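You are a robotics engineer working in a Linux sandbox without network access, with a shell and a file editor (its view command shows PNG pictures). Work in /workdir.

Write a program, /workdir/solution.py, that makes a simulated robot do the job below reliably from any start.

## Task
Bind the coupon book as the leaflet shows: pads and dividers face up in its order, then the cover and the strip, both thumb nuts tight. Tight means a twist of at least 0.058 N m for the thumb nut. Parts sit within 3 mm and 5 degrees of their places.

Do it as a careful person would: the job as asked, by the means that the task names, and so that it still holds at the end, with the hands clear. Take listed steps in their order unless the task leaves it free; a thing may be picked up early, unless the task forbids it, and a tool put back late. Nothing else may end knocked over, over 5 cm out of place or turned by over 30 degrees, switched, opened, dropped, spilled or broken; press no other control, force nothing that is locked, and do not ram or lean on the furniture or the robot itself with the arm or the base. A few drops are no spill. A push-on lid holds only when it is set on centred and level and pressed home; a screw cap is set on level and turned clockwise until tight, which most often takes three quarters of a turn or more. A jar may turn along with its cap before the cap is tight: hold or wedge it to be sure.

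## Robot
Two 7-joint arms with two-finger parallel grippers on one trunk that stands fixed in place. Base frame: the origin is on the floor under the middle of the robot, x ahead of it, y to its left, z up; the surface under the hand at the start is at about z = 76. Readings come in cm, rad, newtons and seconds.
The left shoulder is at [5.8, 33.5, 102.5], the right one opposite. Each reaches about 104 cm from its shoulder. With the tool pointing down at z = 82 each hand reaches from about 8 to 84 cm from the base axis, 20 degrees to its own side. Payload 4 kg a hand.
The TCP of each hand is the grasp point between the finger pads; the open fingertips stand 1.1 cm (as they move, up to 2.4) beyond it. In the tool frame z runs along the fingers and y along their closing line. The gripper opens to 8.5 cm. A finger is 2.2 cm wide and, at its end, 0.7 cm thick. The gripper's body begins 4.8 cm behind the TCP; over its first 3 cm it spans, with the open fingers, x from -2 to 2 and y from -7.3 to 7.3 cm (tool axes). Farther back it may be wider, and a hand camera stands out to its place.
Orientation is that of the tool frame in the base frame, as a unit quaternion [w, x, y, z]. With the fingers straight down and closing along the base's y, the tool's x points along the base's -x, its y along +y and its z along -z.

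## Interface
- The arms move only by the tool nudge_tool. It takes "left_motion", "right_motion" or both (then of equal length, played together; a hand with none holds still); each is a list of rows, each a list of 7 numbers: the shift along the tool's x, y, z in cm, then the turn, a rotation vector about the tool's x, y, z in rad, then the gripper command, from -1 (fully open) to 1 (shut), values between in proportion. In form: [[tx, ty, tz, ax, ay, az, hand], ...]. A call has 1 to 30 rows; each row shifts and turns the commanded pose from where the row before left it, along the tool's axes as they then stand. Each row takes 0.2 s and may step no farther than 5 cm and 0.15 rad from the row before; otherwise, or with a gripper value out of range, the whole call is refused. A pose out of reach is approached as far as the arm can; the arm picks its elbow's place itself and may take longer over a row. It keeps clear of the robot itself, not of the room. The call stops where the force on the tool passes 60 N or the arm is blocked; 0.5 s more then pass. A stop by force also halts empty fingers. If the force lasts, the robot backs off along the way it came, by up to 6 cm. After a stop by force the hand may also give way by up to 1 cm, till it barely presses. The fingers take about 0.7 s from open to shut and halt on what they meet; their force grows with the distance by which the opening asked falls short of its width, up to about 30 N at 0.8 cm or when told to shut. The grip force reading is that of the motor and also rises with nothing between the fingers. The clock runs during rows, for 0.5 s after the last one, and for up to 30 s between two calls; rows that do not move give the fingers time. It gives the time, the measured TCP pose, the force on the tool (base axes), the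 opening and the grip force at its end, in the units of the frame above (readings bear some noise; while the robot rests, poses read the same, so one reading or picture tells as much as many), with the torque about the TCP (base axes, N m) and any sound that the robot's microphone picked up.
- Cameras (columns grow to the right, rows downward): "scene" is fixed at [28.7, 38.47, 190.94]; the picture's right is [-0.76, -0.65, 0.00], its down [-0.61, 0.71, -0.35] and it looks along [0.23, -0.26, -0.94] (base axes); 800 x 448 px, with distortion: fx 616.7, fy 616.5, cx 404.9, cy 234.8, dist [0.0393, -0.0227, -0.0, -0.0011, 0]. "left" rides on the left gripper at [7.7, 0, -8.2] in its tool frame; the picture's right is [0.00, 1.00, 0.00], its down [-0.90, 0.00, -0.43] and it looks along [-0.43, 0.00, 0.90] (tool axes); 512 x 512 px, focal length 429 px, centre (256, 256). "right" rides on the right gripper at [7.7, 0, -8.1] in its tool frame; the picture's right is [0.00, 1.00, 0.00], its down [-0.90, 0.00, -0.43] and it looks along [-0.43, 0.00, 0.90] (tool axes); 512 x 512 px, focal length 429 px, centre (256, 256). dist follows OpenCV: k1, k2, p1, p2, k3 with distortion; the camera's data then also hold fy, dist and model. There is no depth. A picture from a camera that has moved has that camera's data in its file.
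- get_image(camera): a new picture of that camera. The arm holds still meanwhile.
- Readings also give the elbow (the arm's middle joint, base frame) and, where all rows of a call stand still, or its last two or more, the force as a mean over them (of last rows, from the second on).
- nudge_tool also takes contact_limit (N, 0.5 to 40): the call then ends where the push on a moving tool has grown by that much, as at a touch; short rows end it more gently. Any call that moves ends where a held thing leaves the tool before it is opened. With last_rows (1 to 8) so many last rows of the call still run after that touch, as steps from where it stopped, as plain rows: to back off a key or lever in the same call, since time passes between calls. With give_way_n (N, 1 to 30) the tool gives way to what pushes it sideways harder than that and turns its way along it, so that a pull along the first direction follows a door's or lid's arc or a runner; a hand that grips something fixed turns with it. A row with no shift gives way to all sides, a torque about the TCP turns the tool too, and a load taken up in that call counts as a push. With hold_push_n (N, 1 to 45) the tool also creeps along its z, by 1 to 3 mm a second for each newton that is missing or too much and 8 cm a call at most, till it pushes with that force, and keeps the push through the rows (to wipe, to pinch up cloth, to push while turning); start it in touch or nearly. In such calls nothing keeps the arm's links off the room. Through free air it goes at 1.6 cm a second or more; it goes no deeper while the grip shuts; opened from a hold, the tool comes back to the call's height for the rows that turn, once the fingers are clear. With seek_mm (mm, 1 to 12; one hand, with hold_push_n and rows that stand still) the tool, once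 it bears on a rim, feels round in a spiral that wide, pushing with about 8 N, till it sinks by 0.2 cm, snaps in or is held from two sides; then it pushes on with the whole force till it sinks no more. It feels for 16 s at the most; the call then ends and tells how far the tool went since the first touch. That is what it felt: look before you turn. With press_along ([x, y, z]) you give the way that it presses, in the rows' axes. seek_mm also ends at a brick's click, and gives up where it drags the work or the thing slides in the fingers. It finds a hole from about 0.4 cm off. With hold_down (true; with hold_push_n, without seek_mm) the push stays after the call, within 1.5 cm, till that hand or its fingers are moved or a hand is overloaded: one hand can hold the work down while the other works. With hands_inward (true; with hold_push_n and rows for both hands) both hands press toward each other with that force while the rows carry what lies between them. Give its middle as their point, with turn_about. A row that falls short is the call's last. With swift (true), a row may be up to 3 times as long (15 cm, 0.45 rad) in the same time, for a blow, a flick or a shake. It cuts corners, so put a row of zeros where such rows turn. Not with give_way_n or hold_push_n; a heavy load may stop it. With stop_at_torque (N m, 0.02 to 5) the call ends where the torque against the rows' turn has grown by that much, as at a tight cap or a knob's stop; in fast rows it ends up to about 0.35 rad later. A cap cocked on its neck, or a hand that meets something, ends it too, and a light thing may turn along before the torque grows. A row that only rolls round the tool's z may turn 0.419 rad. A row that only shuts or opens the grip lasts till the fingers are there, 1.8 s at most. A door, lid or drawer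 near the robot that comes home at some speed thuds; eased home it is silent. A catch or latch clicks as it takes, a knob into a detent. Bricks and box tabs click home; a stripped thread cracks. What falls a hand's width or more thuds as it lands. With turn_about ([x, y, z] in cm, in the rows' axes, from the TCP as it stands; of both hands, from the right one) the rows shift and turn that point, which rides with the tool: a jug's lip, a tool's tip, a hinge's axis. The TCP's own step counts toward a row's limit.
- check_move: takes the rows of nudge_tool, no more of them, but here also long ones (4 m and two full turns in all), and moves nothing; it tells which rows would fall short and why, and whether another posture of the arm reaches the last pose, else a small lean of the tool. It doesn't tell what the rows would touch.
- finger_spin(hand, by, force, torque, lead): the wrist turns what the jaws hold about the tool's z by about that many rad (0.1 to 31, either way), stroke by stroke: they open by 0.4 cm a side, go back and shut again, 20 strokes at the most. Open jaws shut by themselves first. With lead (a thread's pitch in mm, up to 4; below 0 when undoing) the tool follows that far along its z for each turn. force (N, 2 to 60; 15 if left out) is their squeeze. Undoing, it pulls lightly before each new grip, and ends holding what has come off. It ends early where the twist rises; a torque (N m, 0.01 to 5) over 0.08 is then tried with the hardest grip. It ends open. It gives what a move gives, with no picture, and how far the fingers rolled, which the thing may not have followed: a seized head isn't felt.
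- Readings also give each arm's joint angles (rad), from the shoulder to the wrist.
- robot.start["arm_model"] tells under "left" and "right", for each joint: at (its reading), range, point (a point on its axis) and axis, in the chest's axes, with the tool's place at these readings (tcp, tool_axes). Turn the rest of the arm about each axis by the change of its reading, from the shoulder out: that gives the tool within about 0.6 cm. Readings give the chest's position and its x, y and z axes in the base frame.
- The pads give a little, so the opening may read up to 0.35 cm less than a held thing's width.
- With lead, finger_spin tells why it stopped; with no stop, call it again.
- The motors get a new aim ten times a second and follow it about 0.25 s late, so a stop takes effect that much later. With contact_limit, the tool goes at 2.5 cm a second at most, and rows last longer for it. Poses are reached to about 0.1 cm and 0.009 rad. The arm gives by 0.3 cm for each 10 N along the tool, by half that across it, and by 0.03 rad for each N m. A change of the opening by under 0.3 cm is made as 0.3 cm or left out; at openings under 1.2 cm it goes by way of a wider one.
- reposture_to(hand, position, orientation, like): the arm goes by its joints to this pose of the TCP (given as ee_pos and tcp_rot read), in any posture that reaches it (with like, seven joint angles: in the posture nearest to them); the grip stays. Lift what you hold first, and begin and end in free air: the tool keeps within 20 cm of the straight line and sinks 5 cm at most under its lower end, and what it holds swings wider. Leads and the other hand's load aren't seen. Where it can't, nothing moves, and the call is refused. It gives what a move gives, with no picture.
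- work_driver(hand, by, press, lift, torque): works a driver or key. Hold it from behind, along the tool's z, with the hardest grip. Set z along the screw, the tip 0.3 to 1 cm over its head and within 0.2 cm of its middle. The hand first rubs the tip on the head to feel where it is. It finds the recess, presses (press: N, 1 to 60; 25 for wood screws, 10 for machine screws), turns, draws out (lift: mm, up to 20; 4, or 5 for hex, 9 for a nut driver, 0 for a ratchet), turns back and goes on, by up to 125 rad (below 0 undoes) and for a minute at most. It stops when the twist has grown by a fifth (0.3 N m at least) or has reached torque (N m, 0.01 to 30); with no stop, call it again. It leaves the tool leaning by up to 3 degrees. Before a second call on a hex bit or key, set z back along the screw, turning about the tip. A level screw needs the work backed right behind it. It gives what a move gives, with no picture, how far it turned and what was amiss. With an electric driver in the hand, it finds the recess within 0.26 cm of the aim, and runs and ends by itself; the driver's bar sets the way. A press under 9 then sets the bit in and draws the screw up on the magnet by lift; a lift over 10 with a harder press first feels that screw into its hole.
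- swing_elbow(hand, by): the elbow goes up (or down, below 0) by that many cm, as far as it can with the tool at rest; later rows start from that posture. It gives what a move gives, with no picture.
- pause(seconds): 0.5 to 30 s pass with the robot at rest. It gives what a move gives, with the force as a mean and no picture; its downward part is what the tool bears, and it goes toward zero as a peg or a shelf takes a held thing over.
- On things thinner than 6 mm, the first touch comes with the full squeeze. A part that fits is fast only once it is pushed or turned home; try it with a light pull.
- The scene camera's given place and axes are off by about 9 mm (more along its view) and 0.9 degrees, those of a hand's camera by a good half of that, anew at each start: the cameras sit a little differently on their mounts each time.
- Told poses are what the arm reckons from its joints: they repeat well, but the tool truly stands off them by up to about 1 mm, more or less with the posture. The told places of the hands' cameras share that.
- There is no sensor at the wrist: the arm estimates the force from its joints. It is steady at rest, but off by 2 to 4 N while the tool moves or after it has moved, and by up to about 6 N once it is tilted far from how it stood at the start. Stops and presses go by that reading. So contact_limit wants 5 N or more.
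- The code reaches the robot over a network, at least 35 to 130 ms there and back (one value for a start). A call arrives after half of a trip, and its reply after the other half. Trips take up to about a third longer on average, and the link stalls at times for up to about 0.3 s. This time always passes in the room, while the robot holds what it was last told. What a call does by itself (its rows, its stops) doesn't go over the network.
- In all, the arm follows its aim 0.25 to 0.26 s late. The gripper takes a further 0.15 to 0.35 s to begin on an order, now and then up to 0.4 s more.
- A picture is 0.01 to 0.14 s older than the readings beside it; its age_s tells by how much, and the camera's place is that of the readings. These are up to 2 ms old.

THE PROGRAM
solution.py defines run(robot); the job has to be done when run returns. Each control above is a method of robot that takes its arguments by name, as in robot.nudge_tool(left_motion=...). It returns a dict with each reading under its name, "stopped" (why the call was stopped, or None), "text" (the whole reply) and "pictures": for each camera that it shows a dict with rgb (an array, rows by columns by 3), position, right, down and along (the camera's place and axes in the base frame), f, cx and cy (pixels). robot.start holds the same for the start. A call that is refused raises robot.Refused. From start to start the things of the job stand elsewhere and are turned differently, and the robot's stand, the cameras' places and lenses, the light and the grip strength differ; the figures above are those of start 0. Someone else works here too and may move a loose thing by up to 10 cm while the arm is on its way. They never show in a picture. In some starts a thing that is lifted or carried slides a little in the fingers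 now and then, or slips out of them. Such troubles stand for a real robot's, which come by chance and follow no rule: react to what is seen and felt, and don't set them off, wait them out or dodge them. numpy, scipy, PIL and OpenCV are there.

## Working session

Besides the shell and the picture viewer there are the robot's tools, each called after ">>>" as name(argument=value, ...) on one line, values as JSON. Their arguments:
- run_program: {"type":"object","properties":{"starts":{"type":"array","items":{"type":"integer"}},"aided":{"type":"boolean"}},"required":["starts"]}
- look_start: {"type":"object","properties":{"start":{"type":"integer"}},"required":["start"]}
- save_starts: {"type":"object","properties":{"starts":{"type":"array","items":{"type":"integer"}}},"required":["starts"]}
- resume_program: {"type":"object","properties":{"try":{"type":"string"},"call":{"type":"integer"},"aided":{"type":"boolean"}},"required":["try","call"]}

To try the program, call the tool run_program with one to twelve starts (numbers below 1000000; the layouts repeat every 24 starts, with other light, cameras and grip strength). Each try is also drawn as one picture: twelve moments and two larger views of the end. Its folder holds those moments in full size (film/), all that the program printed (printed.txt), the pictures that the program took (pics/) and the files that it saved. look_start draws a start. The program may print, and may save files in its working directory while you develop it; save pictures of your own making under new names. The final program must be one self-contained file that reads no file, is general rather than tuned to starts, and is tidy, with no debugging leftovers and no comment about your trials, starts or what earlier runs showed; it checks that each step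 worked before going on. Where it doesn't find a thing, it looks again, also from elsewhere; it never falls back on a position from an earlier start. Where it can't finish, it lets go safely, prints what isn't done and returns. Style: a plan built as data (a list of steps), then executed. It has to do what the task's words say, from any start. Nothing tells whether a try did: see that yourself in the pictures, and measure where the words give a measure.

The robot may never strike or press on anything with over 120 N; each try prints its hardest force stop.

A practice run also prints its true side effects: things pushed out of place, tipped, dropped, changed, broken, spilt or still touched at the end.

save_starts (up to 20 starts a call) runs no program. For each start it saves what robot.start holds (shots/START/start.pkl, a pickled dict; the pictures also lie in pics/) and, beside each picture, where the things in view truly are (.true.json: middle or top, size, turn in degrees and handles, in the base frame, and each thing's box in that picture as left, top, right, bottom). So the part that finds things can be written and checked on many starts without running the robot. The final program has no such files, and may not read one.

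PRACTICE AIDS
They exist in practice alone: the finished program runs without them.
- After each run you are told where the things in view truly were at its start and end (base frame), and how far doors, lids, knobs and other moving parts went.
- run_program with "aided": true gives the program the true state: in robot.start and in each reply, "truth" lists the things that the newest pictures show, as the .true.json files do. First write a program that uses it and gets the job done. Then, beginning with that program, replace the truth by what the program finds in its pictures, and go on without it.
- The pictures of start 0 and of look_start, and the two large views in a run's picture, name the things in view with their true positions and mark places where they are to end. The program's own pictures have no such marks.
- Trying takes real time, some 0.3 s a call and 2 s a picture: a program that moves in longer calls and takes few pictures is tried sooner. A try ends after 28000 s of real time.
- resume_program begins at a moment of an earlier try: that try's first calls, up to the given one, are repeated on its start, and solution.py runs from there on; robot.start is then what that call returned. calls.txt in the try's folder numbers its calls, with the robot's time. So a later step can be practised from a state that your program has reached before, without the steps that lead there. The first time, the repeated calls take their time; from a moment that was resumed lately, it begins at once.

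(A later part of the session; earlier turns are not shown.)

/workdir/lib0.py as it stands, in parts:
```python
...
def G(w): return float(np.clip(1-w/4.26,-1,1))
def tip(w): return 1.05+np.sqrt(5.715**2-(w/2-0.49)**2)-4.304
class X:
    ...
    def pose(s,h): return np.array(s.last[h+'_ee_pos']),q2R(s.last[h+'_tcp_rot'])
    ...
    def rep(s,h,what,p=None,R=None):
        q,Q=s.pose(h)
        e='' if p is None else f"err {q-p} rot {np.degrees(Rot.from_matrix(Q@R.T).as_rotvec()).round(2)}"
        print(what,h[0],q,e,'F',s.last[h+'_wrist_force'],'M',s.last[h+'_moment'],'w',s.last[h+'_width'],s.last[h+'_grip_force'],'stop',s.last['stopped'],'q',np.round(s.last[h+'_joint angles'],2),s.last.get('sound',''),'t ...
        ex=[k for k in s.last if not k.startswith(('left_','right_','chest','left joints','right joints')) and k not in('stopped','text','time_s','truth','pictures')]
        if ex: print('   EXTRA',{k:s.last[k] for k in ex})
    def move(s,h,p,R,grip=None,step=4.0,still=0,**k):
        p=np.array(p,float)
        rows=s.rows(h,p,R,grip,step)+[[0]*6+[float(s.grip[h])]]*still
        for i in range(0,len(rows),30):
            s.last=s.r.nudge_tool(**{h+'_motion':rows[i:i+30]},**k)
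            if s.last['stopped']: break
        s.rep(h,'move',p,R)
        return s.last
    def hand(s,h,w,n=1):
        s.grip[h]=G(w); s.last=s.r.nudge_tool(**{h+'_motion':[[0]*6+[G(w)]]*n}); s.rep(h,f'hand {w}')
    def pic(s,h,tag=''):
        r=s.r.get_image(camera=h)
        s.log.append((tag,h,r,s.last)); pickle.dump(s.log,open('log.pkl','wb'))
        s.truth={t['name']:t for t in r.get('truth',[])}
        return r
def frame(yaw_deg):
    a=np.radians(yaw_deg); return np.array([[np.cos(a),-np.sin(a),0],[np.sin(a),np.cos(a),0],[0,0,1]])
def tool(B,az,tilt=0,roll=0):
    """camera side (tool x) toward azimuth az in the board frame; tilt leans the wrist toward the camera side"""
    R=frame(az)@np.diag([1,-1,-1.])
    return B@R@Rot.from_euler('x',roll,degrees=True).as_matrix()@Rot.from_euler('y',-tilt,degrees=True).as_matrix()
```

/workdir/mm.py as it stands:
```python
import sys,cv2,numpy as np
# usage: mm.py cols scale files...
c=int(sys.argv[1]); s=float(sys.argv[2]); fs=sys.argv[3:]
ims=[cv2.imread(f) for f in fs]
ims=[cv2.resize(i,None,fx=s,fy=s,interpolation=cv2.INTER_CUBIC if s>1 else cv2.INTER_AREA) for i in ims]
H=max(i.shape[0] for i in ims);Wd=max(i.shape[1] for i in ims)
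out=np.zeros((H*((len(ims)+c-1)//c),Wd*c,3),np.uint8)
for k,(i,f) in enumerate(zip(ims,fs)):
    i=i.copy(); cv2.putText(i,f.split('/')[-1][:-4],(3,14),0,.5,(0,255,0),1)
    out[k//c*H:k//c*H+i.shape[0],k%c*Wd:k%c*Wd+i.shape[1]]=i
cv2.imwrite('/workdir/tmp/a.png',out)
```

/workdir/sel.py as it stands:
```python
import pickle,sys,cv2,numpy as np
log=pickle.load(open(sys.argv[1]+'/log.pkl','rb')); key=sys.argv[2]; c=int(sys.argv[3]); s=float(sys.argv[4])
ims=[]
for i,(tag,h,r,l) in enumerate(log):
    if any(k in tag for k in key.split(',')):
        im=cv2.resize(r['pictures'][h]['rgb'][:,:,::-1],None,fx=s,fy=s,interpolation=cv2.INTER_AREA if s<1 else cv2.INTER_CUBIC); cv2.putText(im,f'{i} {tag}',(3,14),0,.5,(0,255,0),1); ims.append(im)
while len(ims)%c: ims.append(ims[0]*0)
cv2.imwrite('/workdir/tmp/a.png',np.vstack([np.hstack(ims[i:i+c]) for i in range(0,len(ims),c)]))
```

```bash
cd /workdir; ls runs; tail -3 runs/010_start14/calls.txt; grep -c "stop stopped" runs/010_start14/printed.txt; grep "in hand shift" runs/010_start14/printed.txt; python3 sel.py runs/010_start14 'hover,after' 4 0.62
```

```text
003_start8
004_start8
005_start9
006_start9
007_start9
008_start9
009_start9
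010_start14
155 231.0 s nudge_tool
156 232.2 s nudge_tool
157 232.2 s get_image
0
in hand shift [ 0.   -0.07]
in hand shift [ 0.15 -0.1 ]
in hand shift [ 0.03 -0.12]
in hand shift [0.03 0.11]
in hand shift [ 0.03 -0.05]
in hand shift [0.11 0.01]
in hand shift [ 0.03 -0.09]
in hand shift [-0.04  0.01]
in hand shift [-0.09 -0.04]
in hand shift [0. 0.]
in hand shift [-0.06 -0.12]
```

View /workdir/tmp/a.png

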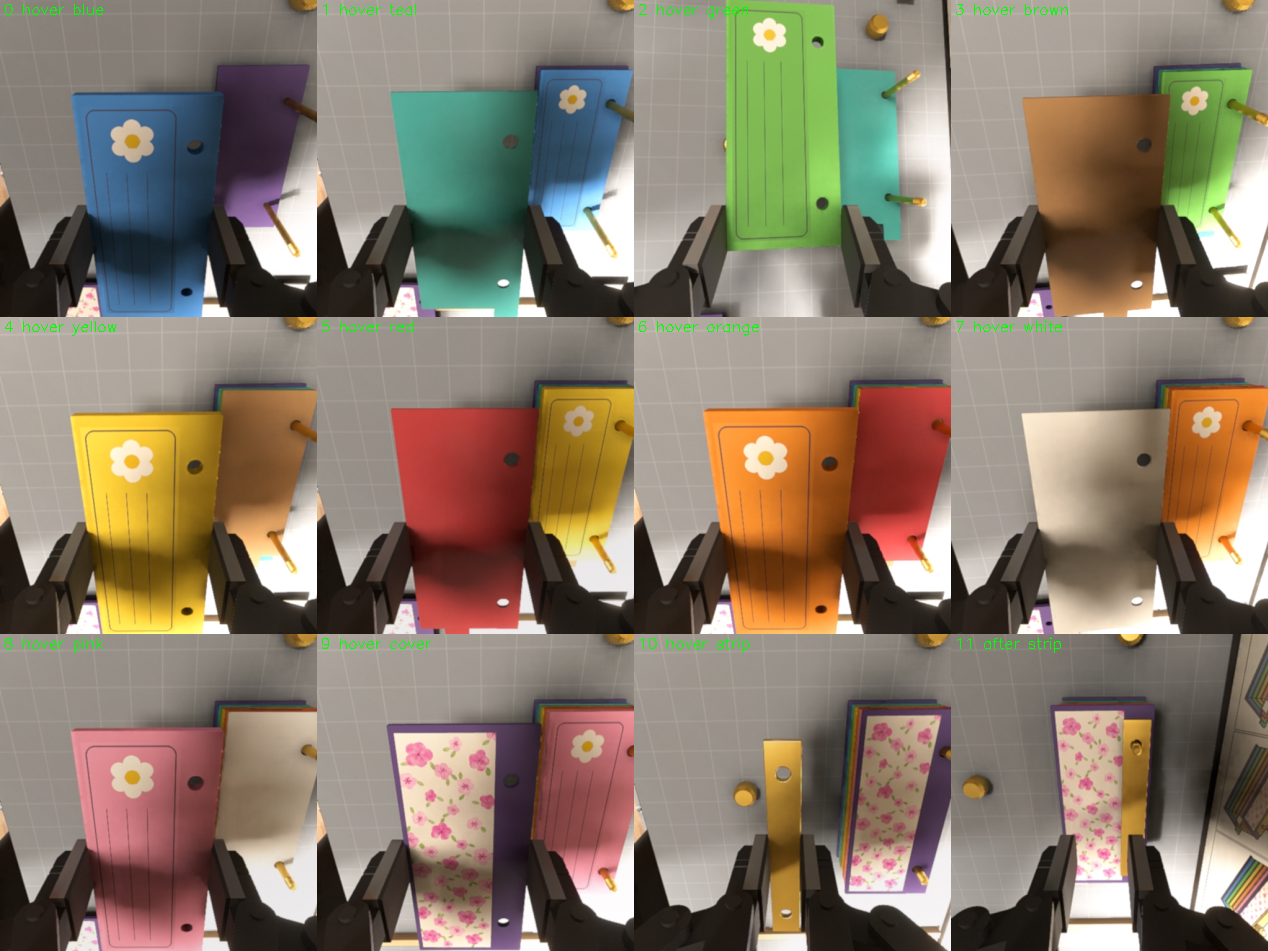

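```bash
cd /workdir; cp solution.py tmp/aided_stack14.py; cp lib0.py solution.py; cat >> solution.py <<'EOF'
def tr(x,h,tag):
    r=x.pic(h,tag); print('   TRUTH',[{k:v for k,v in t.items() if k not in('size','box')} for t in r['truth'] if 'nut' in t['name'] or 'back' in t['name']])
def run(robot):
    x=X(robot); h='left'; x.grip[h]=G(2.5)
    x.last=robot.nudge_tool(left_motion=[[0]*6+[G(2.5)]])
    o=np.array([48.72,58.99,0]); B=frame(-90)
    W=lambda u,v,z: o+B@np.array([u,v,z])
    R=tool(B,180); t=tip(1.6)
    N=np.array([34.7,40.9,0])
    x.move(h,N+[0,0,87],R,grip=G(3)); tr(x,h,'look')
    x.move(h,N+[0,0,81.5],R); tr(x,h,'look')
    x.move(h,N+[0,0,76.95+t],R,step=.5,contact_limit=8); x.hand(h,1.0); tr(x,h,'grip')
    x.move(h,N+[0,0,83.5+t],R,step=2); tr(x,h,'held')
    P=np.array([46.3,44.95,0])
    x.move(h,P+[0,0,83+t],R,step=2); tr(x,h,'over')
    x.move(h,P+[0,0,82.6+t],R,step=.2)
    x.move(h,P+[0,0,81.4+t],R,step=.1,contact_limit=6); tr(x,h,'touch')
    x.last=robot.nudge_tool(left_motion=[[0]*6+[x.grip[h]]]*3,hold_push_n=8,seek_mm=3); x.rep(h,'seek'); print(x.last['text']); tr(x,h,'seek')
    for k in range(4):
        x.last=robot.finger_spin(hand=h,by=6.3,force=15,lead=0.7,torque=0.07); x.rep(h,'spin'); print(x.last['text']); tr(x,h,'spin')
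EOF
```

```text
(no output)
```

>>> resume_program(try="runs/010_start14", call=157, aided=true)

```text
start 14: the program ran to its end; ended at 378 s after 25 calls; force stops 0; side effects: none; picture: runs/011_start14/film.png
truly, at the start (base frame, cm): blue coupon pad middle [40.0, 23.0, 77.7], turned -90.0 degrees; teal tab divider middle [40.0, 58.4, 77.5], turned -90.0 degrees; green coupon pad middle [48.7, 75.5, 77.7], turned -90.0 degrees; brown tab divider middle [48.7, 5.9, 77.5], turned -90.0 degrees; yellow coupon pad middle [40.0, 6.5, 77.7], turned -90.0 degrees; red tab divider middle [31.3, 74.9, 77.5], turned -90.0 degrees; orange coupon pad middle [31.3, 59.0, 77.7], turned -90.0 degrees; white tab divider middle [48.7, 22.4, 77.5], turned -90.0 degrees; pink coupon pad middle [40.0, 75.5, 77.7], turned -90.0 degrees; floral front cover middle [31.3, 23.0, 77.5], turned -90.0 degrees; binding strip middle [48.7, 59.0, 77.5], turned -90.0 degrees; thumb nut middle [34.7, 40.9, 77.2], turned 139.0 degrees; thumb nut middle [46.1, 50.9, 77.2], turned 54.0 degrees; book leaflet middle [62.6, 40.9, 89.3], turned -90.0 degrees; back cover middle [44.5, 41.0, 79.3], turned -90.0 degrees; box lid middle [62.0, 4.0, 85.7], turned -90.0 degrees
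truly, at the end (base frame, cm): blue coupon pad middle [43.2, 48.1, 77.2], turned 151.0 degrees; teal tab divider middle [42.7, 48.4, 77.6], turned 151.0 degrees; green coupon pad middle [43.2, 48.1, 77.9], turned 151.0 degrees; brown tab divider middle [42.7, 48.4, 78.3], turned 151.0 degrees; yellow coupon pad middle [43.1, 48.1, 78.7], turned 152.0 degrees; red tab divider middle [42.7, 48.3, 79.1], turned 151.0 degrees; orange coupon pad middle [43.2, 48.1, 79.5], turned 151.0 degrees; white tab divider middle [42.6, 48.4, 79.8], turned 151.0 degrees; pink coupon pad middle [43.2, 48.1, 80.2], turned 151.0 degrees; floral front cover middle [43.2, 48.1, 80.7], turned 151.0 degrees; binding strip middle [42.3, 46.5, 81.0], turned 151.0 degrees; thumb nut middle [45.8, 44.6, 81.9], turned -47.0 degrees; thumb nut middle [46.1, 50.9, 77.2], turned 54.0 degrees; back cover middle [43.2, 48.1, 79.3], turned 151.0 degrees; grey work board middle [39.5, 41.0, 76.7], turned -90.0 degrees; book leaflet middle [62.6, 40.9, 89.3], turned -90.0 degrees
truly, parts that move: top right drawer cabinet drawer slides from 0 (shut) to 315 (open) mm: 0 at the start, 0 to 0 on the way, 0 at the end; lemon print bag clip lever turns from 0 (shut) to 20 (open) degrees: -0 at the start, -0 to -0 on the way, -0 at the end
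-0.686, 0.728, 0.004]
left_wrist_force: [-0.6, 0.4, -0.1]
left_mean force: [-0.62, 0.26, -0.08]
left_moment: [-0.05, -0.11, 0.07]
left_width: 2.49
left_grip_force: 0.0
left_joint angles: [-0.606, 0.588, -0.466, 1.906, 0.4, 0.733, 1.536]
left_elbow: [24.61, 46.7, 137.58]
right_ee_pos: [29.96, -44.98, 110.0]
right_tcp_rot: [0.0, 0.0, 1.0, 0.0]
right_wrist_force: [0.0, -1.3, -0.4]
right_mean force: [-0.01, -1.27, -0.41]
right_moment: [-0.06, 0.0, 0.02]
right_width: 8.52
right_grip_force: 0.1
right_joint angles: [1.073, -0.426, 1.033, 1.808, 0.363, 1.562, 3.056]
right_elbow: [-1.3, -48.29, 141.02]
chest position: [-0.01, 0.0, 102.48]
chest axes: [[1.0, 0.0, 0.0], [0.0, 1.0, 0.0], [0.0, 0.0, 1.0]]
fingers rolled: 6.301
strokes: 4
   TRUTH [{'name': 'thumb nut', 'centre': [45.9, 44.7, 82.0], 'yaw': 146.0, 'tilt': 0, 'foot_top_z': [81.3, 82.6]}, {'name': 'thumb nut', 'centre': [46.1, 50.9, 77.2], 'yaw': 54.0, 'tilt': 0, 'foot_top_z': [76.6, 77.8]}, {'name': 'back cover', 'centre': [44.0, 40.7, 79.3], 'yaw': -91.0, 'tilt': 0, 'foot_top_z': [76.6, 82.0]}]
spin l [45.82 44.81 83.57]  F [-0.7, -0.5, -0.2] M [0.1, -0.15, 0.03] w 2.49 0.0 stop the twist at the wrist rose to the torque asked for q [-0.65  0.6  -0.52  1.91  0.46  0.74  1.69]  t 378.1
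   EXTRA {'fingers rolled': 2.897, 'strokes': 4}
time_s: 378.1
left_ee_pos: [45.82, 44.81, 83.57]
left_tcp_rot: [0.008, -0.607, 0.794, 0.005]
left_wrist_force: [-0.7, -0.5, -0.2]
left_mean force: [-0.89, -0.41, 0.02]
left_moment: [0.1, -0.15, 0.03]
left_width: 2.49
left_grip_force: 0.0
left_joint angles: [-0.646, 0.599, -0.525, 1.911, 0.457, 0.74, 1.689]
left_elbow: [24.3, 47.59, 137.39]
right_ee_pos: [29.96, -44.98, 110.0]
right_tcp_rot: [0.0, 0.0, 1.0, 0.0]
right_wrist_force: [-0.2, -1.2, 0.1]
right_mean force: [-0.17, -1.21, 0.09]
right_moment: [0.07, 0.06, -0.01]
right_width: 8.52
right_grip_force: 0.1
right_joint angles: [1.073, -0.428, 1.035, 1.808, 0.365, 1.562, 3.056]
right_elbow: [-1.3, -48.29, 141.02]
chest position: [-0.01, 0.0, 102.48]
chest axes: [[1.0, 0.0, 0.0], [0.0, 1.0, 0.0], [0.0, 0.0, 1.0]]
fingers rolled: 2.897
strokes: 4
stopped: the twist at the wrist rose to the torque asked for
   TRUTH [{'name': 'thumb nut', 'centre': [45.8, 44.6, 81.9], 'yaw': -47.0, 'tilt': 0, 'foot_top_z': [81.3, 82.6]}, {'name': 'thumb nut', 'centre': [46.1, 50.9, 77.2], 'yaw': 54.0, 'tilt': 0, 'foot_top_z': [76.6, 77.8]}, {'name': 'back cover', 'centre': [43.2, 48.1, 79.3], 'yaw': 151.0, 'tilt': 0, 'foot_top_z': [76.6, 82.0]}]
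```

```bash
cd /workdir; grep -E "^(move|hand|seek|spin|   TRUTH|   EXTRA|stopped|fingers|strokes|sound)" runs/011_start14/printed.txt | cut -c1-330; sed -n '/^seek/,/TRUTH/p' runs/011_start14/printed.txt | grep -v -E "^(left_|right_|chest)" | cut -c1-400; python3 sel.py runs/011_start14 'look,grip,held,over,touch,seek,spin' 4 0.62
```

```text
move l [34.66 40.82 87.03] err [-0.04 -0.08  0.03] rot [-0.32 -0.32 -0.16] F [-1.8, 0.2, 0.5] M [-0.1, -0.05, 0.05] w 3.0 0.0 stop None q [ 0.25  0.29  0.65  2.26 -0.29  0.67 -0.96]  t 234.2
   TRUTH [{'name': 'thumb nut', 'centre': [34.7, 40.9, 77.2], 'yaw': 139.0, 'tilt': 0, 'foot_top_z': [76.6, 77.8]}, {'name': 'thumb nut', 'centre': [46.1, 50.9, 77.2], 'yaw': 54.0, 'tilt': 0, 'foot_top_z': [76.6, 77.8]}, {'name': 'back cover', 'centre': [44.5, 40.9, 79.3], 'yaw': -90.0, 'tilt': 0, 'foot_top_z': [76.6, 82.0]}]
move l [34.68 41.03 81.39] err [-0.02  0.13 -0.11] rot [-0.16  0.32  0.32] F [-0.1, 1.2, 0.3] M [-0.17, 0.01, 0.1] w 3.0 0.0 stop None q [ 0.12  0.44  0.52  2.31 -0.47  0.49 -0.8 ]  t 235.3
   TRUTH [{'name': 'thumb nut', 'centre': [34.7, 40.9, 77.2], 'yaw': 139.0, 'tilt': 0, 'foot_top_z': [76.6, 77.8]}, {'name': 'thumb nut', 'centre': [46.1, 50.9, 77.2], 'yaw': 54.0, 'tilt': 0, 'foot_top_z': [76.6, 77.8]}, {'name': 'back cover', 'centre': [44.5, 40.9, 79.3], 'yaw': -90.0, 'tilt': 0, 'foot_top_z': [76.6, 82.0]}]
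move l [34.72 40.9  79.45] err [0.02  0.    0.047] rot [ 0.32 -0.16 -0.16] F [0.0, 0.7, -0.5] M [-0.19, 0.11, 0.27] w 3.0 0.1 stop None q [ 0.07  0.49  0.45  2.34 -0.54  0.4  -0.74]  t 236.7
hand 1.0 l [34.7  40.9  79.43]  F [-0.3, 0.4, -0.1] M [-0.14, 0.16, 0.29] w 1.59 19.4 stop None q [ 0.07  0.49  0.45  2.34 -0.54  0.4  -0.74]  t 238.8
   TRUTH [{'name': 'thumb nut', 'centre': [34.7, 40.9, 77.2], 'yaw': 140.0, 'tilt': 0, 'foot_top_z': [76.6, 77.9]}, {'name': 'thumb nut', 'centre': [46.1, 50.9, 77.2], 'yaw': 54.0, 'tilt': 0, 'foot_top_z': [76.6, 77.8]}, {'name': 'back cover', 'centre': [44.5, 40.9, 79.3], 'yaw': -90.0, 'tilt': 0, 'foot_top_z': [76.6, 82.0]}]
move l [34.63 40.91 86.02] err [-0.07   0.01   0.067] rot [ 0.32 -0.16 -0.16] F [-0.7, -0.4, -1.1] M [0.16, -0.03, 0.13] w 1.59 19.3 stop None q [ 0.25  0.32  0.65  2.27 -0.32  0.63 -0.94]  t 240.3
   TRUTH [{'name': 'thumb nut', 'centre': [34.6, 40.9, 83.8], 'yaw': 140.0, 'tilt': 0, 'foot_top_z': [83.2, 84.4]}, {'name': 'thumb nut', 'centre': [46.1, 50.9, 77.2], 'yaw': 54.0, 'tilt': 0, 'foot_top_z': [76.6, 77.8]}, {'name': 'back cover', 'centre': [44.5, 40.9, 79.3], 'yaw': -90.0, 'tilt': 0, 'foot_top_z': [76.6, 82.0]}]
move l [46.39 45.02 85.36] err [ 0.09   0.07  -0.093] rot [-0.41 -0.08  0.16] F [-0.8, 0.9, -1.1] M [-0.18, 0.18, 0.1] w 1.59 19.3 stop None q [ 0.1   0.56  0.58  1.89 -0.41  0.82 -0.88]  t 242.3
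   TRUTH [{'name': 'thumb nut', 'centre': [46.4, 45.0, 83.1], 'yaw': 140.0, 'tilt': 1, 'foot_top_z': [82.5, 83.8]}, {'name': 'thumb nut', 'centre': [46.1, 50.9, 77.2], 'yaw': 54.0, 'tilt': 0, 'foot_top_z': [76.6, 77.8]}, {'name': 'back cover', 'centre': [44.5, 40.9, 79.3], 'yaw': -90.0, 'tilt': 0, 'foot_top_z': [76.6, 82.0]}]
move l [46.28 44.88 85.11] err [-0.02  -0.07   0.057] rot [0.   0.16 0.16] F [-0.1, 0.5, -0.3] M [0.03, 0.22, 0.08] w 1.59 19.0 stop None q [ 0.12  0.56  0.58  1.89 -0.41  0.81 -0.89]  t 243.4
move l [46.24 44.89 84.43] err [-0.06  -0.06   0.577] rot [0.   0.16 0.16] F [-1.0, -0.9, 0.3] M [-0.02, 0.11, 0.0] w 1.59 19.1 stop stopped in row 10 (left hand): the force on the tool changed by as much as was asked; the commanded pose now lies on the row's line, as far along as the tool got q [ 0.11  0.57  0.57  1.9  -0.42  0
   EXTRA {'stopped in row 10 (left hand)': "the force on the tool changed by as much as was asked; the commanded pose now lies on the row's line, as far along as the tool got"}
   TRUTH [{'name': 'thumb nut', 'centre': [46.2, 44.9, 82.2], 'yaw': 141.0, 'tilt': 0, 'foot_top_z': [81.6, 82.8]}, {'name': 'thumb nut', 'centre': [46.1, 50.9, 77.2], 'yaw': 54.0, 'tilt': 0, 'foot_top_z': [76.6, 77.8]}, {'name': 'back cover', 'centre': [44.4, 40.9, 79.3], 'yaw': -90.0, 'tilt': 0, 'foot_top_z': [76.6, 82.0]}]
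seek l [46.02 44.64 84.12]  F [-0.1, -2.1, 6.3] M [-0.27, 0.02, -0.11] w 1.56 19.4 stop None q [ 0.11  0.57  0.56  1.92 -0.42  0.77 -0.88]  t 263.2
   EXTRA {'the left tool went since the first touch': [-0.29, -0.26, -0.3]}
   TRUTH [{'name': 'thumb nut', 'centre': [46.0, 44.6, 82.2], 'yaw': 147.0, 'tilt': 0, 'foot_top_z': [81.6, 82.8]}, {'name': 'thumb nut', 'centre': [46.1, 50.9, 77.2], 'yaw': 54.0, 'tilt': 0, 'foot_top_z': [76.6, 77.8]}, {'name': 'back cover', 'centre': [44.4, 40.5, 79.3], 'yaw': -86.0, 'tilt': 0, 'foot_top_z': [76.6, 82.0]}]
spin l [45.95 44.66 83.81]  F [-1.0, 0.1, -0.4] M [0.0, -0.18, 0.07] w 2.49 0.1 stop None q [-0.58  0.58 -0.42  1.9   0.35  0.74  1.54]  t 285.9
   EXTRA {'fingers rolled': 6.301, 'strokes': 3}
fingers rolled: 6.301
strokes: 3
   TRUTH [{'name': 'thumb nut', 'centre': [46.0, 44.5, 82.1], 'yaw': 147.0, 'tilt': 0, 'foot_top_z': [81.5, 82.7]}, {'name': 'thumb nut', 'centre': [46.1, 50.9, 77.2], 'yaw': 54.0, 'tilt': 0, 'foot_top_z': [76.6, 77.8]}, {'name': 'back cover', 'centre': [44.4, 40.4, 79.3], 'yaw': -87.0, 'tilt': 0, 'foot_top_z': [76.6, 82.0]}]
spin l [45.82 44.79 83.66]  F [-0.9, 1.3, 0.4] M [0.06, -0.07, 0.03] w 2.49 0.0 stop None q [-0.59  0.58 -0.45  1.91  0.39  0.73  1.53]  t 317.6
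   EXTRA {'fingers rolled': 6.301, 'strokes': 4}
fingers rolled: 6.301
strokes: 4
   TRUTH [{'name': 'thumb nut', 'centre': [45.9, 44.7, 82.0], 'yaw': 146.0, 'tilt': 0, 'foot_top_z': [81.4, 82.7]}, {'name': 'thumb nut', 'centre': [46.1, 50.9, 77.2], 'yaw': 54.0, 'tilt': 0, 'foot_top_z': [76.6, 77.8]}, {'name': 'back cover', 'centre': [44.1, 40.7, 79.3], 'yaw': -90.0, 'tilt': 0, 'foot_top_z': [76.6, 82.0]}]
spin l [45.86 44.76 83.55]  F [-0.6, 0.4, -0.1] M [-0.05, -0.11, 0.07] w 2.49 0.0 stop None q [-0.61  0.59 -0.47  1.91  0.4   0.73  1.54]  t 349.9
   EXTRA {'fingers rolled': 6.301, 'strokes': 4}
fingers rolled: 6.301
strokes: 4
   TRUTH [{'name': 'thumb nut', 'centre': [45.9, 44.7, 82.0], 'yaw': 146.0, 'tilt': 0, 'foot_top_z': [81.3, 82.6]}, {'name': 'thumb nut', 'centre': [46.1, 50.9, 77.2], 'yaw': 54.0, 'tilt': 0, 'foot_top_z': [76.6, 77.8]}, {'name': 'back cover', 'centre': [44.0, 40.7, 79.3], 'yaw': -91.0, 'tilt': 0, 'foot_top_z': [76.6, 82.0]}]
spin l [45.82 44.81 83.57]  F [-0.7, -0.5, -0.2] M [0.1, -0.15, 0.03] w 2.49 0.0 stop the twist at the wrist rose to the torque asked for q [-0.65  0.6  -0.52  1.91  0.46  0.74  1.69]  t 378.1
   EXTRA {'fingers rolled': 2.897, 'strokes': 4}
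fingers rolled: 2.897
strokes: 4
stopped: the twist at the wrist rose to the torque asked for
   TRUTH [{'name': 'thumb nut', 'centre': [45.8, 44.6, 81.9], 'yaw': -47.0, 'tilt': 0, 'foot_top_z': [81.3, 82.6]}, {'name': 'thumb nut', 'centre': [46.1, 50.9, 77.2], 'yaw': 54.0, 'tilt': 0, 'foot_top_z': [76.6, 77.8]}, {'name': 'back cover', 'centre': [43.2, 48.1, 79.3], 'yaw': 151.0, 'tilt': 0, 'foot_top_z': [76.6, 82.0]}]
seek l [46.02 44.64 84.12]  F [-0.1, -2.1, 6.3] M [-0.27, 0.02, -0.11] w 1.56 19.4 stop None q [ 0.11  0.57  0.56  1.92 -0.42  0.77 -0.88]  t 263.2
   EXTRA {'the left tool went since the first touch': [-0.29, -0.26, -0.3]}
time_s: 263.2
left joints allow a turn about the tool's z of: [5.411, -2.793]
the left tool went since the first touch: [-0.29, -0.26, -0.3]
   TRUTH [{'name': 'thumb nut', 'centre': [46.0, 44.6, 82.2], 'yaw': 147.0, 'tilt': 0, 'foot_top_z': [81.6, 82.8]}, {'name': 'thumb nut', 'centre': [46.1, 50.9, 77.2], 'yaw': 54.0, 'tilt': 0, 'foot_top_z': [76.6, 77.8]}, {'name': 'back cover', 'centre': [44.4, 40.5, 79.3], 'yaw': -86.0, 'tilt': 0, 'foot_top_z': [76.6, 82.0]}]
```

View /workdir/tmp/a.png

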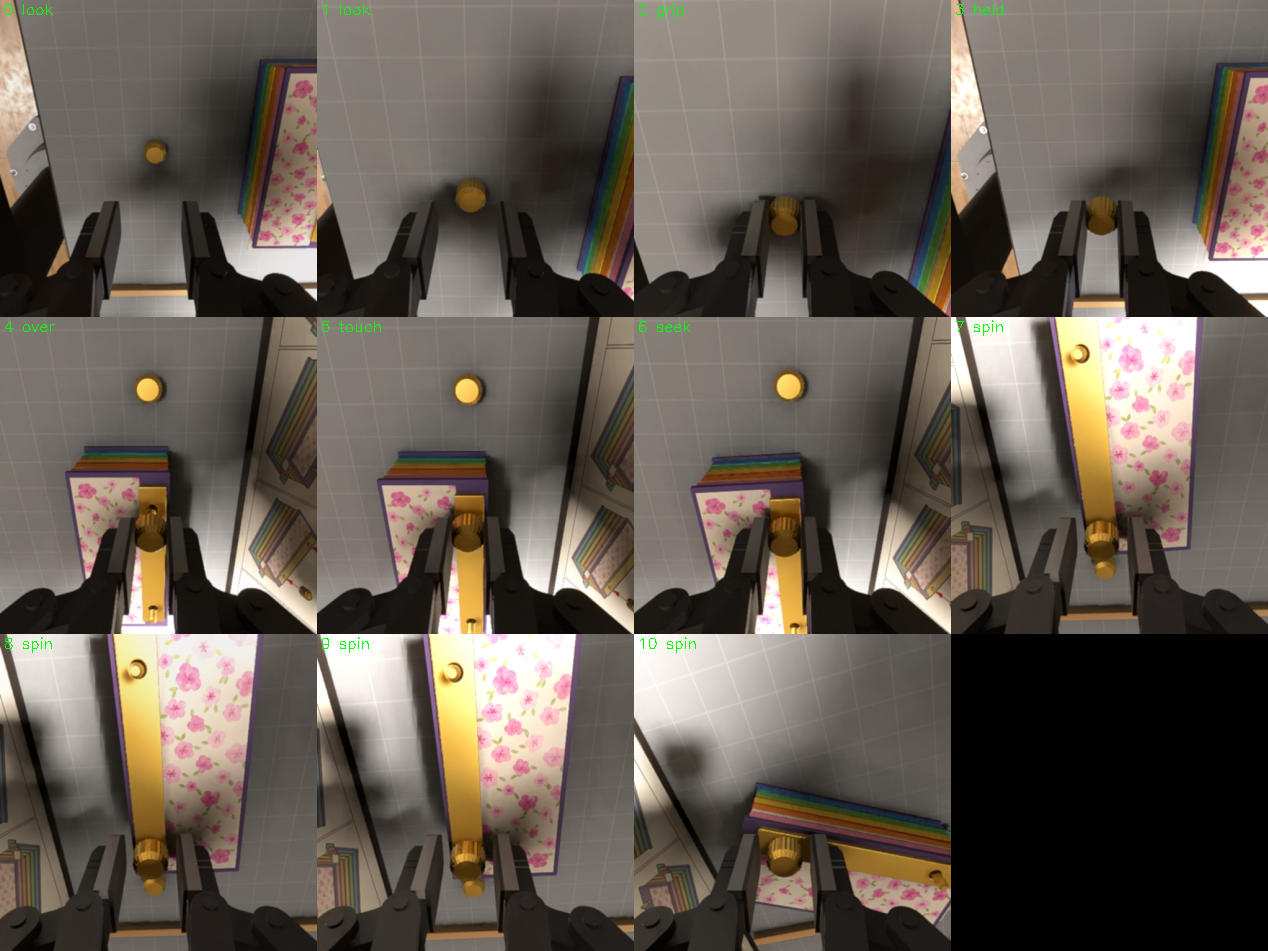

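```bash
cd /workdir; tail -27 runs/011_start14/calls.txt | tr '\n' ';'; cp lib0.py solution.py; cat >> solution.py <<'EOF'
def tr(x,h,tag):
    r=x.pic(h,tag); print('   TRUTH',[(t['name'],t['centre'],t['yaw'],t['tilt'],t['foot_top_z']) for t in r['truth'] if ('nut' in t['name'] and t['centre'][2]>79) or 'back' in t['name']])
def rp(x,h,what):
    L=x.last; print(what,L[h+'_ee_pos'],'F',L[h+'_wrist_force'],'M',L[h+'_moment'],'w',L[h+'_width'],L[h+'_grip_force'],'q7',L[h+'_joint angles'][6],'yaw',round(np.degrees(np.arctan2(*x.pose(h)[1][1::-1,0])),1),L['stopped'],L.get('sound'),L['time_s'])
def run(robot):
    x=X(robot); h='left'; g=G(.8); go=G(2.4)
    def nd(rows,what,**k): x.last=robot.nudge_tool(left_motion=rows,**k); rp(x,h,what)
    nd([[0]*6+[g]],'still')
    for k in range(8):
        nd([[0]*6+[g]]*2,'press',hold_push_n=10)
        nd([[0,0,0,0,0,.15,g]]*20,'turn',hold_push_n=10,stop_at_torque=.15); tr(x,h,'turn')
        if x.last['stopped']: break
        nd([[0]*6+[go]],'open')
        nd([[0,0,0,0,0,-.3,go]]*10,'back')
        nd([[0]*6+[g]],'shut')
    for k in range(6):
        nd([[0,0,0,0,0,.05,g]]*2+[[0]*6+[g]]*2,'more',hold_push_n=10); tr(x,h,'more')
EOF
```

```text
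156 232.2 s nudge_tool;157 232.2 s get_image;158 233.0 s nudge_tool;159 234.2 s nudge_tool;160 234.3 s get_image;161 235.3 s nudge_tool;162 235.3 s get_image;163 236.7 s nudge_tool;164 238.8 s nudge_tool;165 238.9 s get_image;166 240.3 s nudge_tool;167 240.3 s get_image;168 242.3 s nudge_tool;169 242.4 s get_image;170 243.4 s nudge_tool;171 246.0 s nudge_tool;172 246.1 s get_image;173 263.2 s nudge_tool;174 263.3 s get_image;175 285.9 s finger_spin;176 286.0 s get_image;177 317.6 s finger_spin;178 317.7 s get_image;179 349.9 s finger_spin;180 350.0 s get_image;181 378.1 s finger_spin;182 378.1 s get_image;
```

>>> resume_program(try="runs/011_start14", call=171, aided=true)

```text
start 14: the program ran to its end; ended at 258 s after 16 calls; force stops 0; side effects: book nut0 is still touched; picture: runs/012_start14/film.png
truly, at the start (base frame, cm): blue coupon pad middle [40.0, 23.0, 77.7], turned -90.0 degrees; teal tab divider middle [40.0, 58.4, 77.5], turned -90.0 degrees; green coupon pad middle [48.7, 75.5, 77.7], turned -90.0 degrees; brown tab divider middle [48.7, 5.9, 77.5], turned -90.0 degrees; yellow coupon pad middle [40.0, 6.5, 77.7], turned -90.0 degrees; red tab divider middle [31.3, 74.9, 77.5], turned -90.0 degrees; orange coupon pad middle [31.3, 59.0, 77.7], turned -90.0 degrees; white tab divider middle [48.7, 22.4, 77.5], turned -90.0 degrees; pink coupon pad middle [40.0, 75.5, 77.7], turned -90.0 degrees; floral front cover middle [31.3, 23.0, 77.5], turned -90.0 degrees; binding strip middle [48.7, 59.0, 77.5], turned -90.0 degrees; thumb nut middle [34.7, 40.9, 77.2], turned 139.0 degrees; thumb nut middle [46.1, 50.9, 77.2], turned 54.0 degrees; book leaflet middle [62.6, 40.9, 89.3], turned -90.0 degrees; back cover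 middle [44.5, 41.0, 79.3], turned -90.0 degrees; box lid middle [62.0, 4.0, 85.7], turned -90.0 degrees
truly, at the end (base frame, cm): blue coupon pad middle [44.5, 40.9, 77.2], turned -90.0 degrees; teal tab divider middle [44.5, 40.3, 77.6], turned -91.0 degrees; green coupon pad middle [44.5, 40.9, 77.9], turned -91.0 degrees; brown tab divider middle [44.5, 40.3, 78.3], turned -91.0 degrees; yellow coupon pad middle [44.5, 40.9, 78.7], turned -90.0 degrees; red tab divider middle [44.5, 40.4, 79.0], turned -90.0 degrees; orange coupon pad middle [44.5, 40.9, 79.4], turned -91.0 degrees; white tab divider middle [44.5, 40.3, 79.8], turned -91.0 degrees; pink coupon pad middle [44.5, 40.9, 80.1], turned -90.0 degrees; floral front cover middle [44.5, 40.9, 80.6], turned -90.0 degrees; binding strip middle [46.3, 40.9, 80.9], turned -91.0 degrees; thumb nut middle [46.3, 44.9, 82.2], turned 94.0 degrees; thumb nut middle [46.1, 50.9, 77.2], turned 54.0 degrees; back cover middle [44.5, 40.9, 79.3], turned -90.0 degrees; grey work board middle [39.5, 41.0, 76.7], turned -90.0 degrees; book leaflet middle [62.6, 40.9, 89.3], turned -90.0 degrees
still [46.24, 44.91, 84.42] F [-1.0, -0.8, 0.0] M [-0.02, 0.11, 0.0] w 1.59 18.5 q7 -0.88 yaw 90.2 None None 246.8
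press [46.3, 44.92, 84.43] F [-4.6, -1.9, 10.6] M [-0.15, 0.06, -0.01] w 1.59 18.7 q7 -0.878 yaw 90.2 None None 247.7
turn [46.29, 44.91, 84.33] F [-1.8, -0.2, -0.1] M [0.25, 0.06, 0.09] w 1.56 18.8 q7 -0.618 yaw 71.3 stopped in row 3 (left hand): the torque grew by the amount asked; the commanded pose is now the measured one None 249.1
   TRUTH [('thumb nut', [46.3, 44.9, 82.2], 125.0, 1, [81.6, 82.8]), ('back cover', [44.4, 40.9, 79.3], -90.0, 1, [76.6, 82.1])]
more [46.31, 44.94, 84.26] F [-2.9, 0.1, 8.5] M [-0.12, 0.36, 0.21] w 1.56 19.3 q7 -0.536 yaw 65.6 None None 250.6
   TRUTH [('thumb nut', [46.3, 44.9, 82.2], 120.0, 1, [81.6, 82.8]), ('back cover', [44.5, 40.9, 79.3], -90.0, 1, [76.6, 82.1])]
more [46.36, 44.96, 84.24] F [-3.4, -1.1, 8.4] M [0.01, 0.03, 0.15] w 1.56 18.6 q7 -0.456 yaw 60.0 None None 252.1
   TRUTH [('thumb nut', [46.3, 44.9, 82.2], 115.0, 1, [81.6, 82.8]), ('back cover', [44.5, 40.9, 79.4], -90.0, 1, [76.6, 82.1])]
more [46.31, 44.96, 84.2] F [-4.4, -1.1, 11.5] M [0.34, 0.03, 0.13] w 1.56 19.4 q7 -0.375 yaw 54.3 None None 253.5
   TRUTH [('thumb nut', [46.3, 44.9, 82.2], 110.0, 1, [81.6, 82.8]), ('back cover', [44.5, 40.9, 79.3], -90.0, 1, [76.6, 82.1])]
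more [46.28, 44.96, 84.18] F [-4.1, 0.2, 10.1] M [0.04, -0.04, -0.08] w 1.56 19.2 q7 -0.298 yaw 48.7 None None 255.0
   TRUTH [('thumb nut', [46.3, 44.9, 82.2], 105.0, 0, [81.6, 82.8]), ('back cover', [44.5, 40.9, 79.3], -90.0, 0, [76.6, 82.1])]
more [46.3, 44.97, 84.15] F [-3.6, 0.6, 10.3] M [0.17, -0.01, -0.02] w 1.56 18.9 q7 -0.218 yaw 42.9 None None 256.4
   TRUTH [('thumb nut', [46.3, 44.9, 82.2], 100.0, 0, [81.6, 82.8]), ('back cover', [44.5, 40.9, 79.3], -90.0, 0, [76.6, 82.1])]
more [46.35, 44.99, 84.12] F [-3.7, 0.0, 10.3] M [0.03, 0.28, 0.0] w 1.56 18.9 q7 -0.138 yaw 37.1 None None 257.9
   TRUTH [('thumb nut', [46.4, 44.9, 82.2], 94.0, 0, [81.6, 82.8]), ('back cover', [44.5, 40.9, 79.3], -90.0, 0, [76.6, 82.1])]
```

```bash
cd /workdir; cp lib0.py solution.py; cat >> solution.py <<'EOF'
def tr(x,h,tag):
    r=x.pic(h,tag); print('   TRUTH',[(t['name'],t['centre'],t['yaw'],t['tilt'],t['foot_top_z']) for t in r['truth'] if ('nut' in t['name'] and t['centre'][2]>79) or 'back' in t['name']])
def rp(x,h,what):
    L=x.last; print(what,L[h+'_ee_pos'],'F',L[h+'_wrist_force'],'M',L[h+'_moment'],'w',L[h+'_width'],L[h+'_grip_force'],'q7',L[h+'_joint angles'][6],'yaw',round(np.degrees(np.arctan2(*x.pose(h)[1][1::-1,0])),1),L['stopped'],[l for l in L['text'].split('\n') if not l.startswith(('left_','right_','chest','stopped'))])
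def run(robot):
    x=X(robot); h='left'; g=G(.8); go=G(2.4)
    a=np.radians(50); d=np.array([.49,.87,0]); z=d*np.sin(a)-[0,0,np.cos(a)]; z/=np.linalg.norm(z)
    xx=np.array([.87,-.49,0]); xx/=np.linalg.norm(xx); xx=-xx; R=np.c_[xx,np.cross(z,xx),z]
    q=Rot.from_matrix(R).as_quat()[[3,0,1,2]]
    P=np.array([43.3,36.3,81.3+.5])-z*2.45
    x.last=robot.nudge_tool(right_motion=[[0]*6+[1]]); x.grip['right']=1
    x.last=robot.reposture_to(hand='right',position=list(P+[-8,-14,12]),orientation=list(q)); rp(x,'right','repost')
    x.move('right',P+[0,0,1],R,step=2)
    x.last=robot.nudge_tool(right_motion=[[0]*6+[1]]*3,hold_push_n=10,hold_down=True,press_along=list(R.T@[0,0,-1])); rp(x,'right','hold'); tr(x,h,'hold')
    for by,tq in [(15,.03),(8,.02),(8,.03),(3,.045),(3,.06),(3,.075),(3,.1),(3,.13),(3,.17),(3,.22),(3,.3),(3,.45)]:
        x.last=robot.finger_spin(hand=h,by=by,force=15,lead=1,torque=tq); rp(x,h,f'spin {by} {tq}'); tr(x,h,'spin')
    robot.get_image(camera='scene')
EOF
```

```text
(no output)
```

>>> resume_program(try="runs/011_start14", call=171, aided=true)

```text
start 14: the program crashed; ended at 293 s after 6 calls; force stops 0; side effects: book cover is still touched; picture: runs/013_start14/film.png
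truly, at the start (base frame, cm): blue coupon pad middle [40.0, 23.0, 77.7], turned -90.0 degrees; teal tab divider middle [40.0, 58.4, 77.5], turned -90.0 degrees; green coupon pad middle [48.7, 75.5, 77.7], turned -90.0 degrees; brown tab divider middle [48.7, 5.9, 77.5], turned -90.0 degrees; yellow coupon pad middle [40.0, 6.5, 77.7], turned -90.0 degrees; red tab divider middle [31.3, 74.9, 77.5], turned -90.0 degrees; orange coupon pad middle [31.3, 59.0, 77.7], turned -90.0 degrees; white tab divider middle [48.7, 22.4, 77.5], turned -90.0 degrees; pink coupon pad middle [40.0, 75.5, 77.7], turned -90.0 degrees; floral front cover middle [31.3, 23.0, 77.5], turned -90.0 degrees; binding strip middle [48.7, 59.0, 77.5], turned -90.0 degrees; thumb nut middle [34.7, 40.9, 77.2], turned 139.0 degrees; thumb nut middle [46.1, 50.9, 77.2], turned 54.0 degrees; book leaflet middle [62.6, 40.9, 89.3], turned -90.0 degrees; back cover middle [44.5, 41.0, 79.3], turned -90.0 degrees; box lid middle [62.0, 4.0, 85.7], turned -90.0 degrees
truly, at the end (base frame, cm): blue coupon pad middle [44.7, 41.0, 77.2], turned -92.0 degrees; teal tab divider middle [44.6, 40.4, 77.5], turned -92.0 degrees; green coupon pad middle [44.7, 40.9, 77.9], turned -92.0 degrees; brown tab divider middle [44.7, 40.4, 78.3], turned -92.0 degrees; yellow coupon pad middle [44.7, 40.9, 78.7], turned -91.0 degrees; red tab divider middle [44.7, 40.4, 79.0], turned -92.0 degrees; orange coupon pad middle [44.7, 40.9, 79.4], turned -92.0 degrees; white tab divider middle [44.7, 40.3, 79.8], turned -92.0 degrees; pink coupon pad middle [44.7, 41.0, 80.2], turned -92.0 degrees; floral front cover middle [44.7, 41.0, 80.6], turned -92.0 degrees; binding strip middle [46.5, 40.9, 80.9], turned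 -92.0 degrees; thumb nut middle [46.6, 44.9, 82.1], turned 34.0 degrees; thumb nut middle [46.1, 50.9, 77.2], turned 54.0 degrees; back cover middle [44.7, 40.9, 79.3], turned -92.0 degrees; grey work board middle [39.5, 41.0, 76.7], turned -90.0 degrees; book leaflet middle [62.6, 40.9, 89.3], turned -90.0 degrees
repost [34.34, 20.63, 95.33] F [-0.8, -0.6, 0.2] M [0.14, -0.1, 0.0] w 0.0 15.8 q7 1.285 yaw 150.5 None ['time_s: 254.1']
move r [42.38 34.71 84.45] err [0.    0.044 0.074] rot [-0.04  0.08 -0.1 ] F [0.1, -1.4, -1.3] M [0.16, -0.25, 0.29] w 0.0 16.0 stop None q [ 1.16  0.9   0.13  1.54  0.25 -0.18  1.23]  t 256.7
hold [42.37, 34.71, 83.15] F [-0.3, 0.7, 0.6] M [-0.03, -0.29, 0.11] w 0.0 15.7 q7 1.229 yaw 150.5 None ['time_s: 257.9', "right joints allow a turn about the tool's z of: [6.283, -4.189]"]
   TRUTH [('thumb nut', [46.2, 44.9, 82.2], 141.0, 0, [81.6, 82.8]), ('back cover', [44.4, 40.9, 79.3], -90.0, 0, [76.6, 82.0])]
Traceback (most recent call last):
  File "solution.py", line 62, in run
    x.last=robot.finger_spin(hand=h,by=by,force=15,lead=1,torque=tq); rp(x,h,f'spin {by} {tq}'); tr(x,h,'spin')
           ~~~~~~~~~~~~~~~~~^^^^^^^^^^^^^^^^^^^^^^^^^^^^^^^^^^^^^^^^
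Refused: the controller broke the call off; the robot may have moved
```

```bash
cd /workdir; tail -8 runs/013_start14/calls.txt; ls runs/013_start14/film; python3 mm.py 2 0.8 $(ls runs/013_start14/film/*.png | tail -6)
```

```text
169 242.4 s get_image
170 243.4 s nudge_tool
171 246.0 s nudge_tool
172 248.2 s nudge_tool
173 254.1 s reposture_to
174 256.7 s nudge_tool
175 257.9 s nudge_tool
176 257.9 s get_image
00_243s.png
01_243s.png
02_257s.png
03_257s.png
04_257s.png
05_257s.png
06_293s.png
07_293s.png
08_293s.png
09_293s.png
10_293s.png
11_293s.png
```

View /workdir/runs/013_start14/film.png

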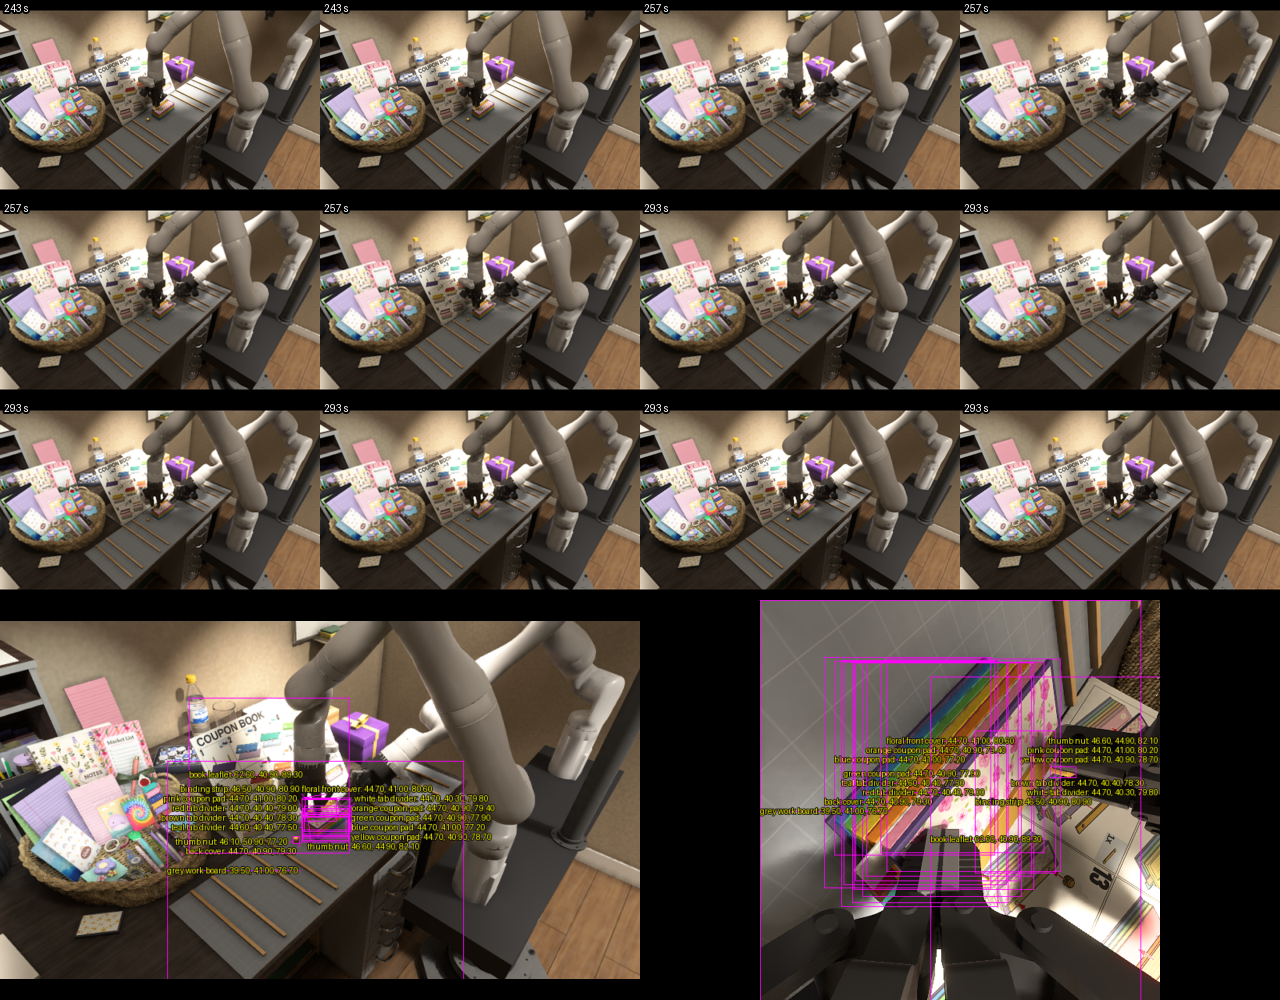

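```bash
cd /workdir; cp lib0.py solution.py; cat >> solution.py <<'EOF'
def tr(x,h,tag):
    r=x.pic(h,tag); print('   TRUTH',[(t['name'],t['centre'],t['yaw'],t['tilt'],t['foot_top_z']) for t in r['truth'] if ('nut' in t['name'] and t['centre'][2]>79) or 'back' in t['name']])
def rp(x,h,what):
    L=x.last; print(what,L[h+'_ee_pos'],'F',L[h+'_wrist_force'],L['right_wrist_force'],'w',L[h+'_width'],L[h+'_grip_force'],'q7',L[h+'_joint angles'][6],'yaw',round(np.degrees(np.arctan2(*x.pose(h)[1][1::-1,0])),1),L['stopped'],[l for l in L['text'].split('\n') if not l.startswith(('left_','right_','chest','stopped'))])
def run(robot):
    x=X(robot); h='left'; g=G(.8); go=G(2.4)
    a=np.radians(62); d=np.array([.49,.87,0]); z=d*np.sin(a)-[0,0,np.cos(a)]; z/=np.linalg.norm(z)
    xx=np.array([.87,-.49,0]); xx/=np.linalg.norm(xx); xx=-xx; R=np.c_[xx,np.cross(z,xx),z]
    q=Rot.from_matrix(R).as_quat()[[3,0,1,2]]
    P=np.array([43.3,36.0,81.0+.6])-z*2.45
    x.last=robot.nudge_tool(right_motion=[[0]*6+[1]]); x.grip['right']=1
    x.last=robot.reposture_to(hand='right',position=list(P+[-8,-14,12]),orientation=list(q)); rp(x,'right','repost')
    x.move('right',P+[0,0,.5],R,step=2)
    x.last=robot.nudge_tool(right_motion=[[0]*6+[1]]*12,hold_push_n=10,hold_down=True,press_along=list(R.T@[0,0,-1])); rp(x,'right','hold'); tr(x,h,'hold')
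    for by,tq in [(6.3,.07),(6.3,.07),(5,.07),(3,.02),(3,.03),(3,.045),(3,.06),(3,.075),(3,.1),(3,.13),(3,.17),(3,.22),(3,.3),(3,.45)]:
        try: x.last=robot.finger_spin(hand=h,by=by,force=15,lead=1,torque=tq)
        except robot.Refused as e: print('REF',e); x.last=robot.pause(seconds=.5)
        rp(x,h,f'spin {by} {tq}'); tr(x,h,'spin')
    robot.get_image(camera='scene')
EOF
```

```text
(no output)
```

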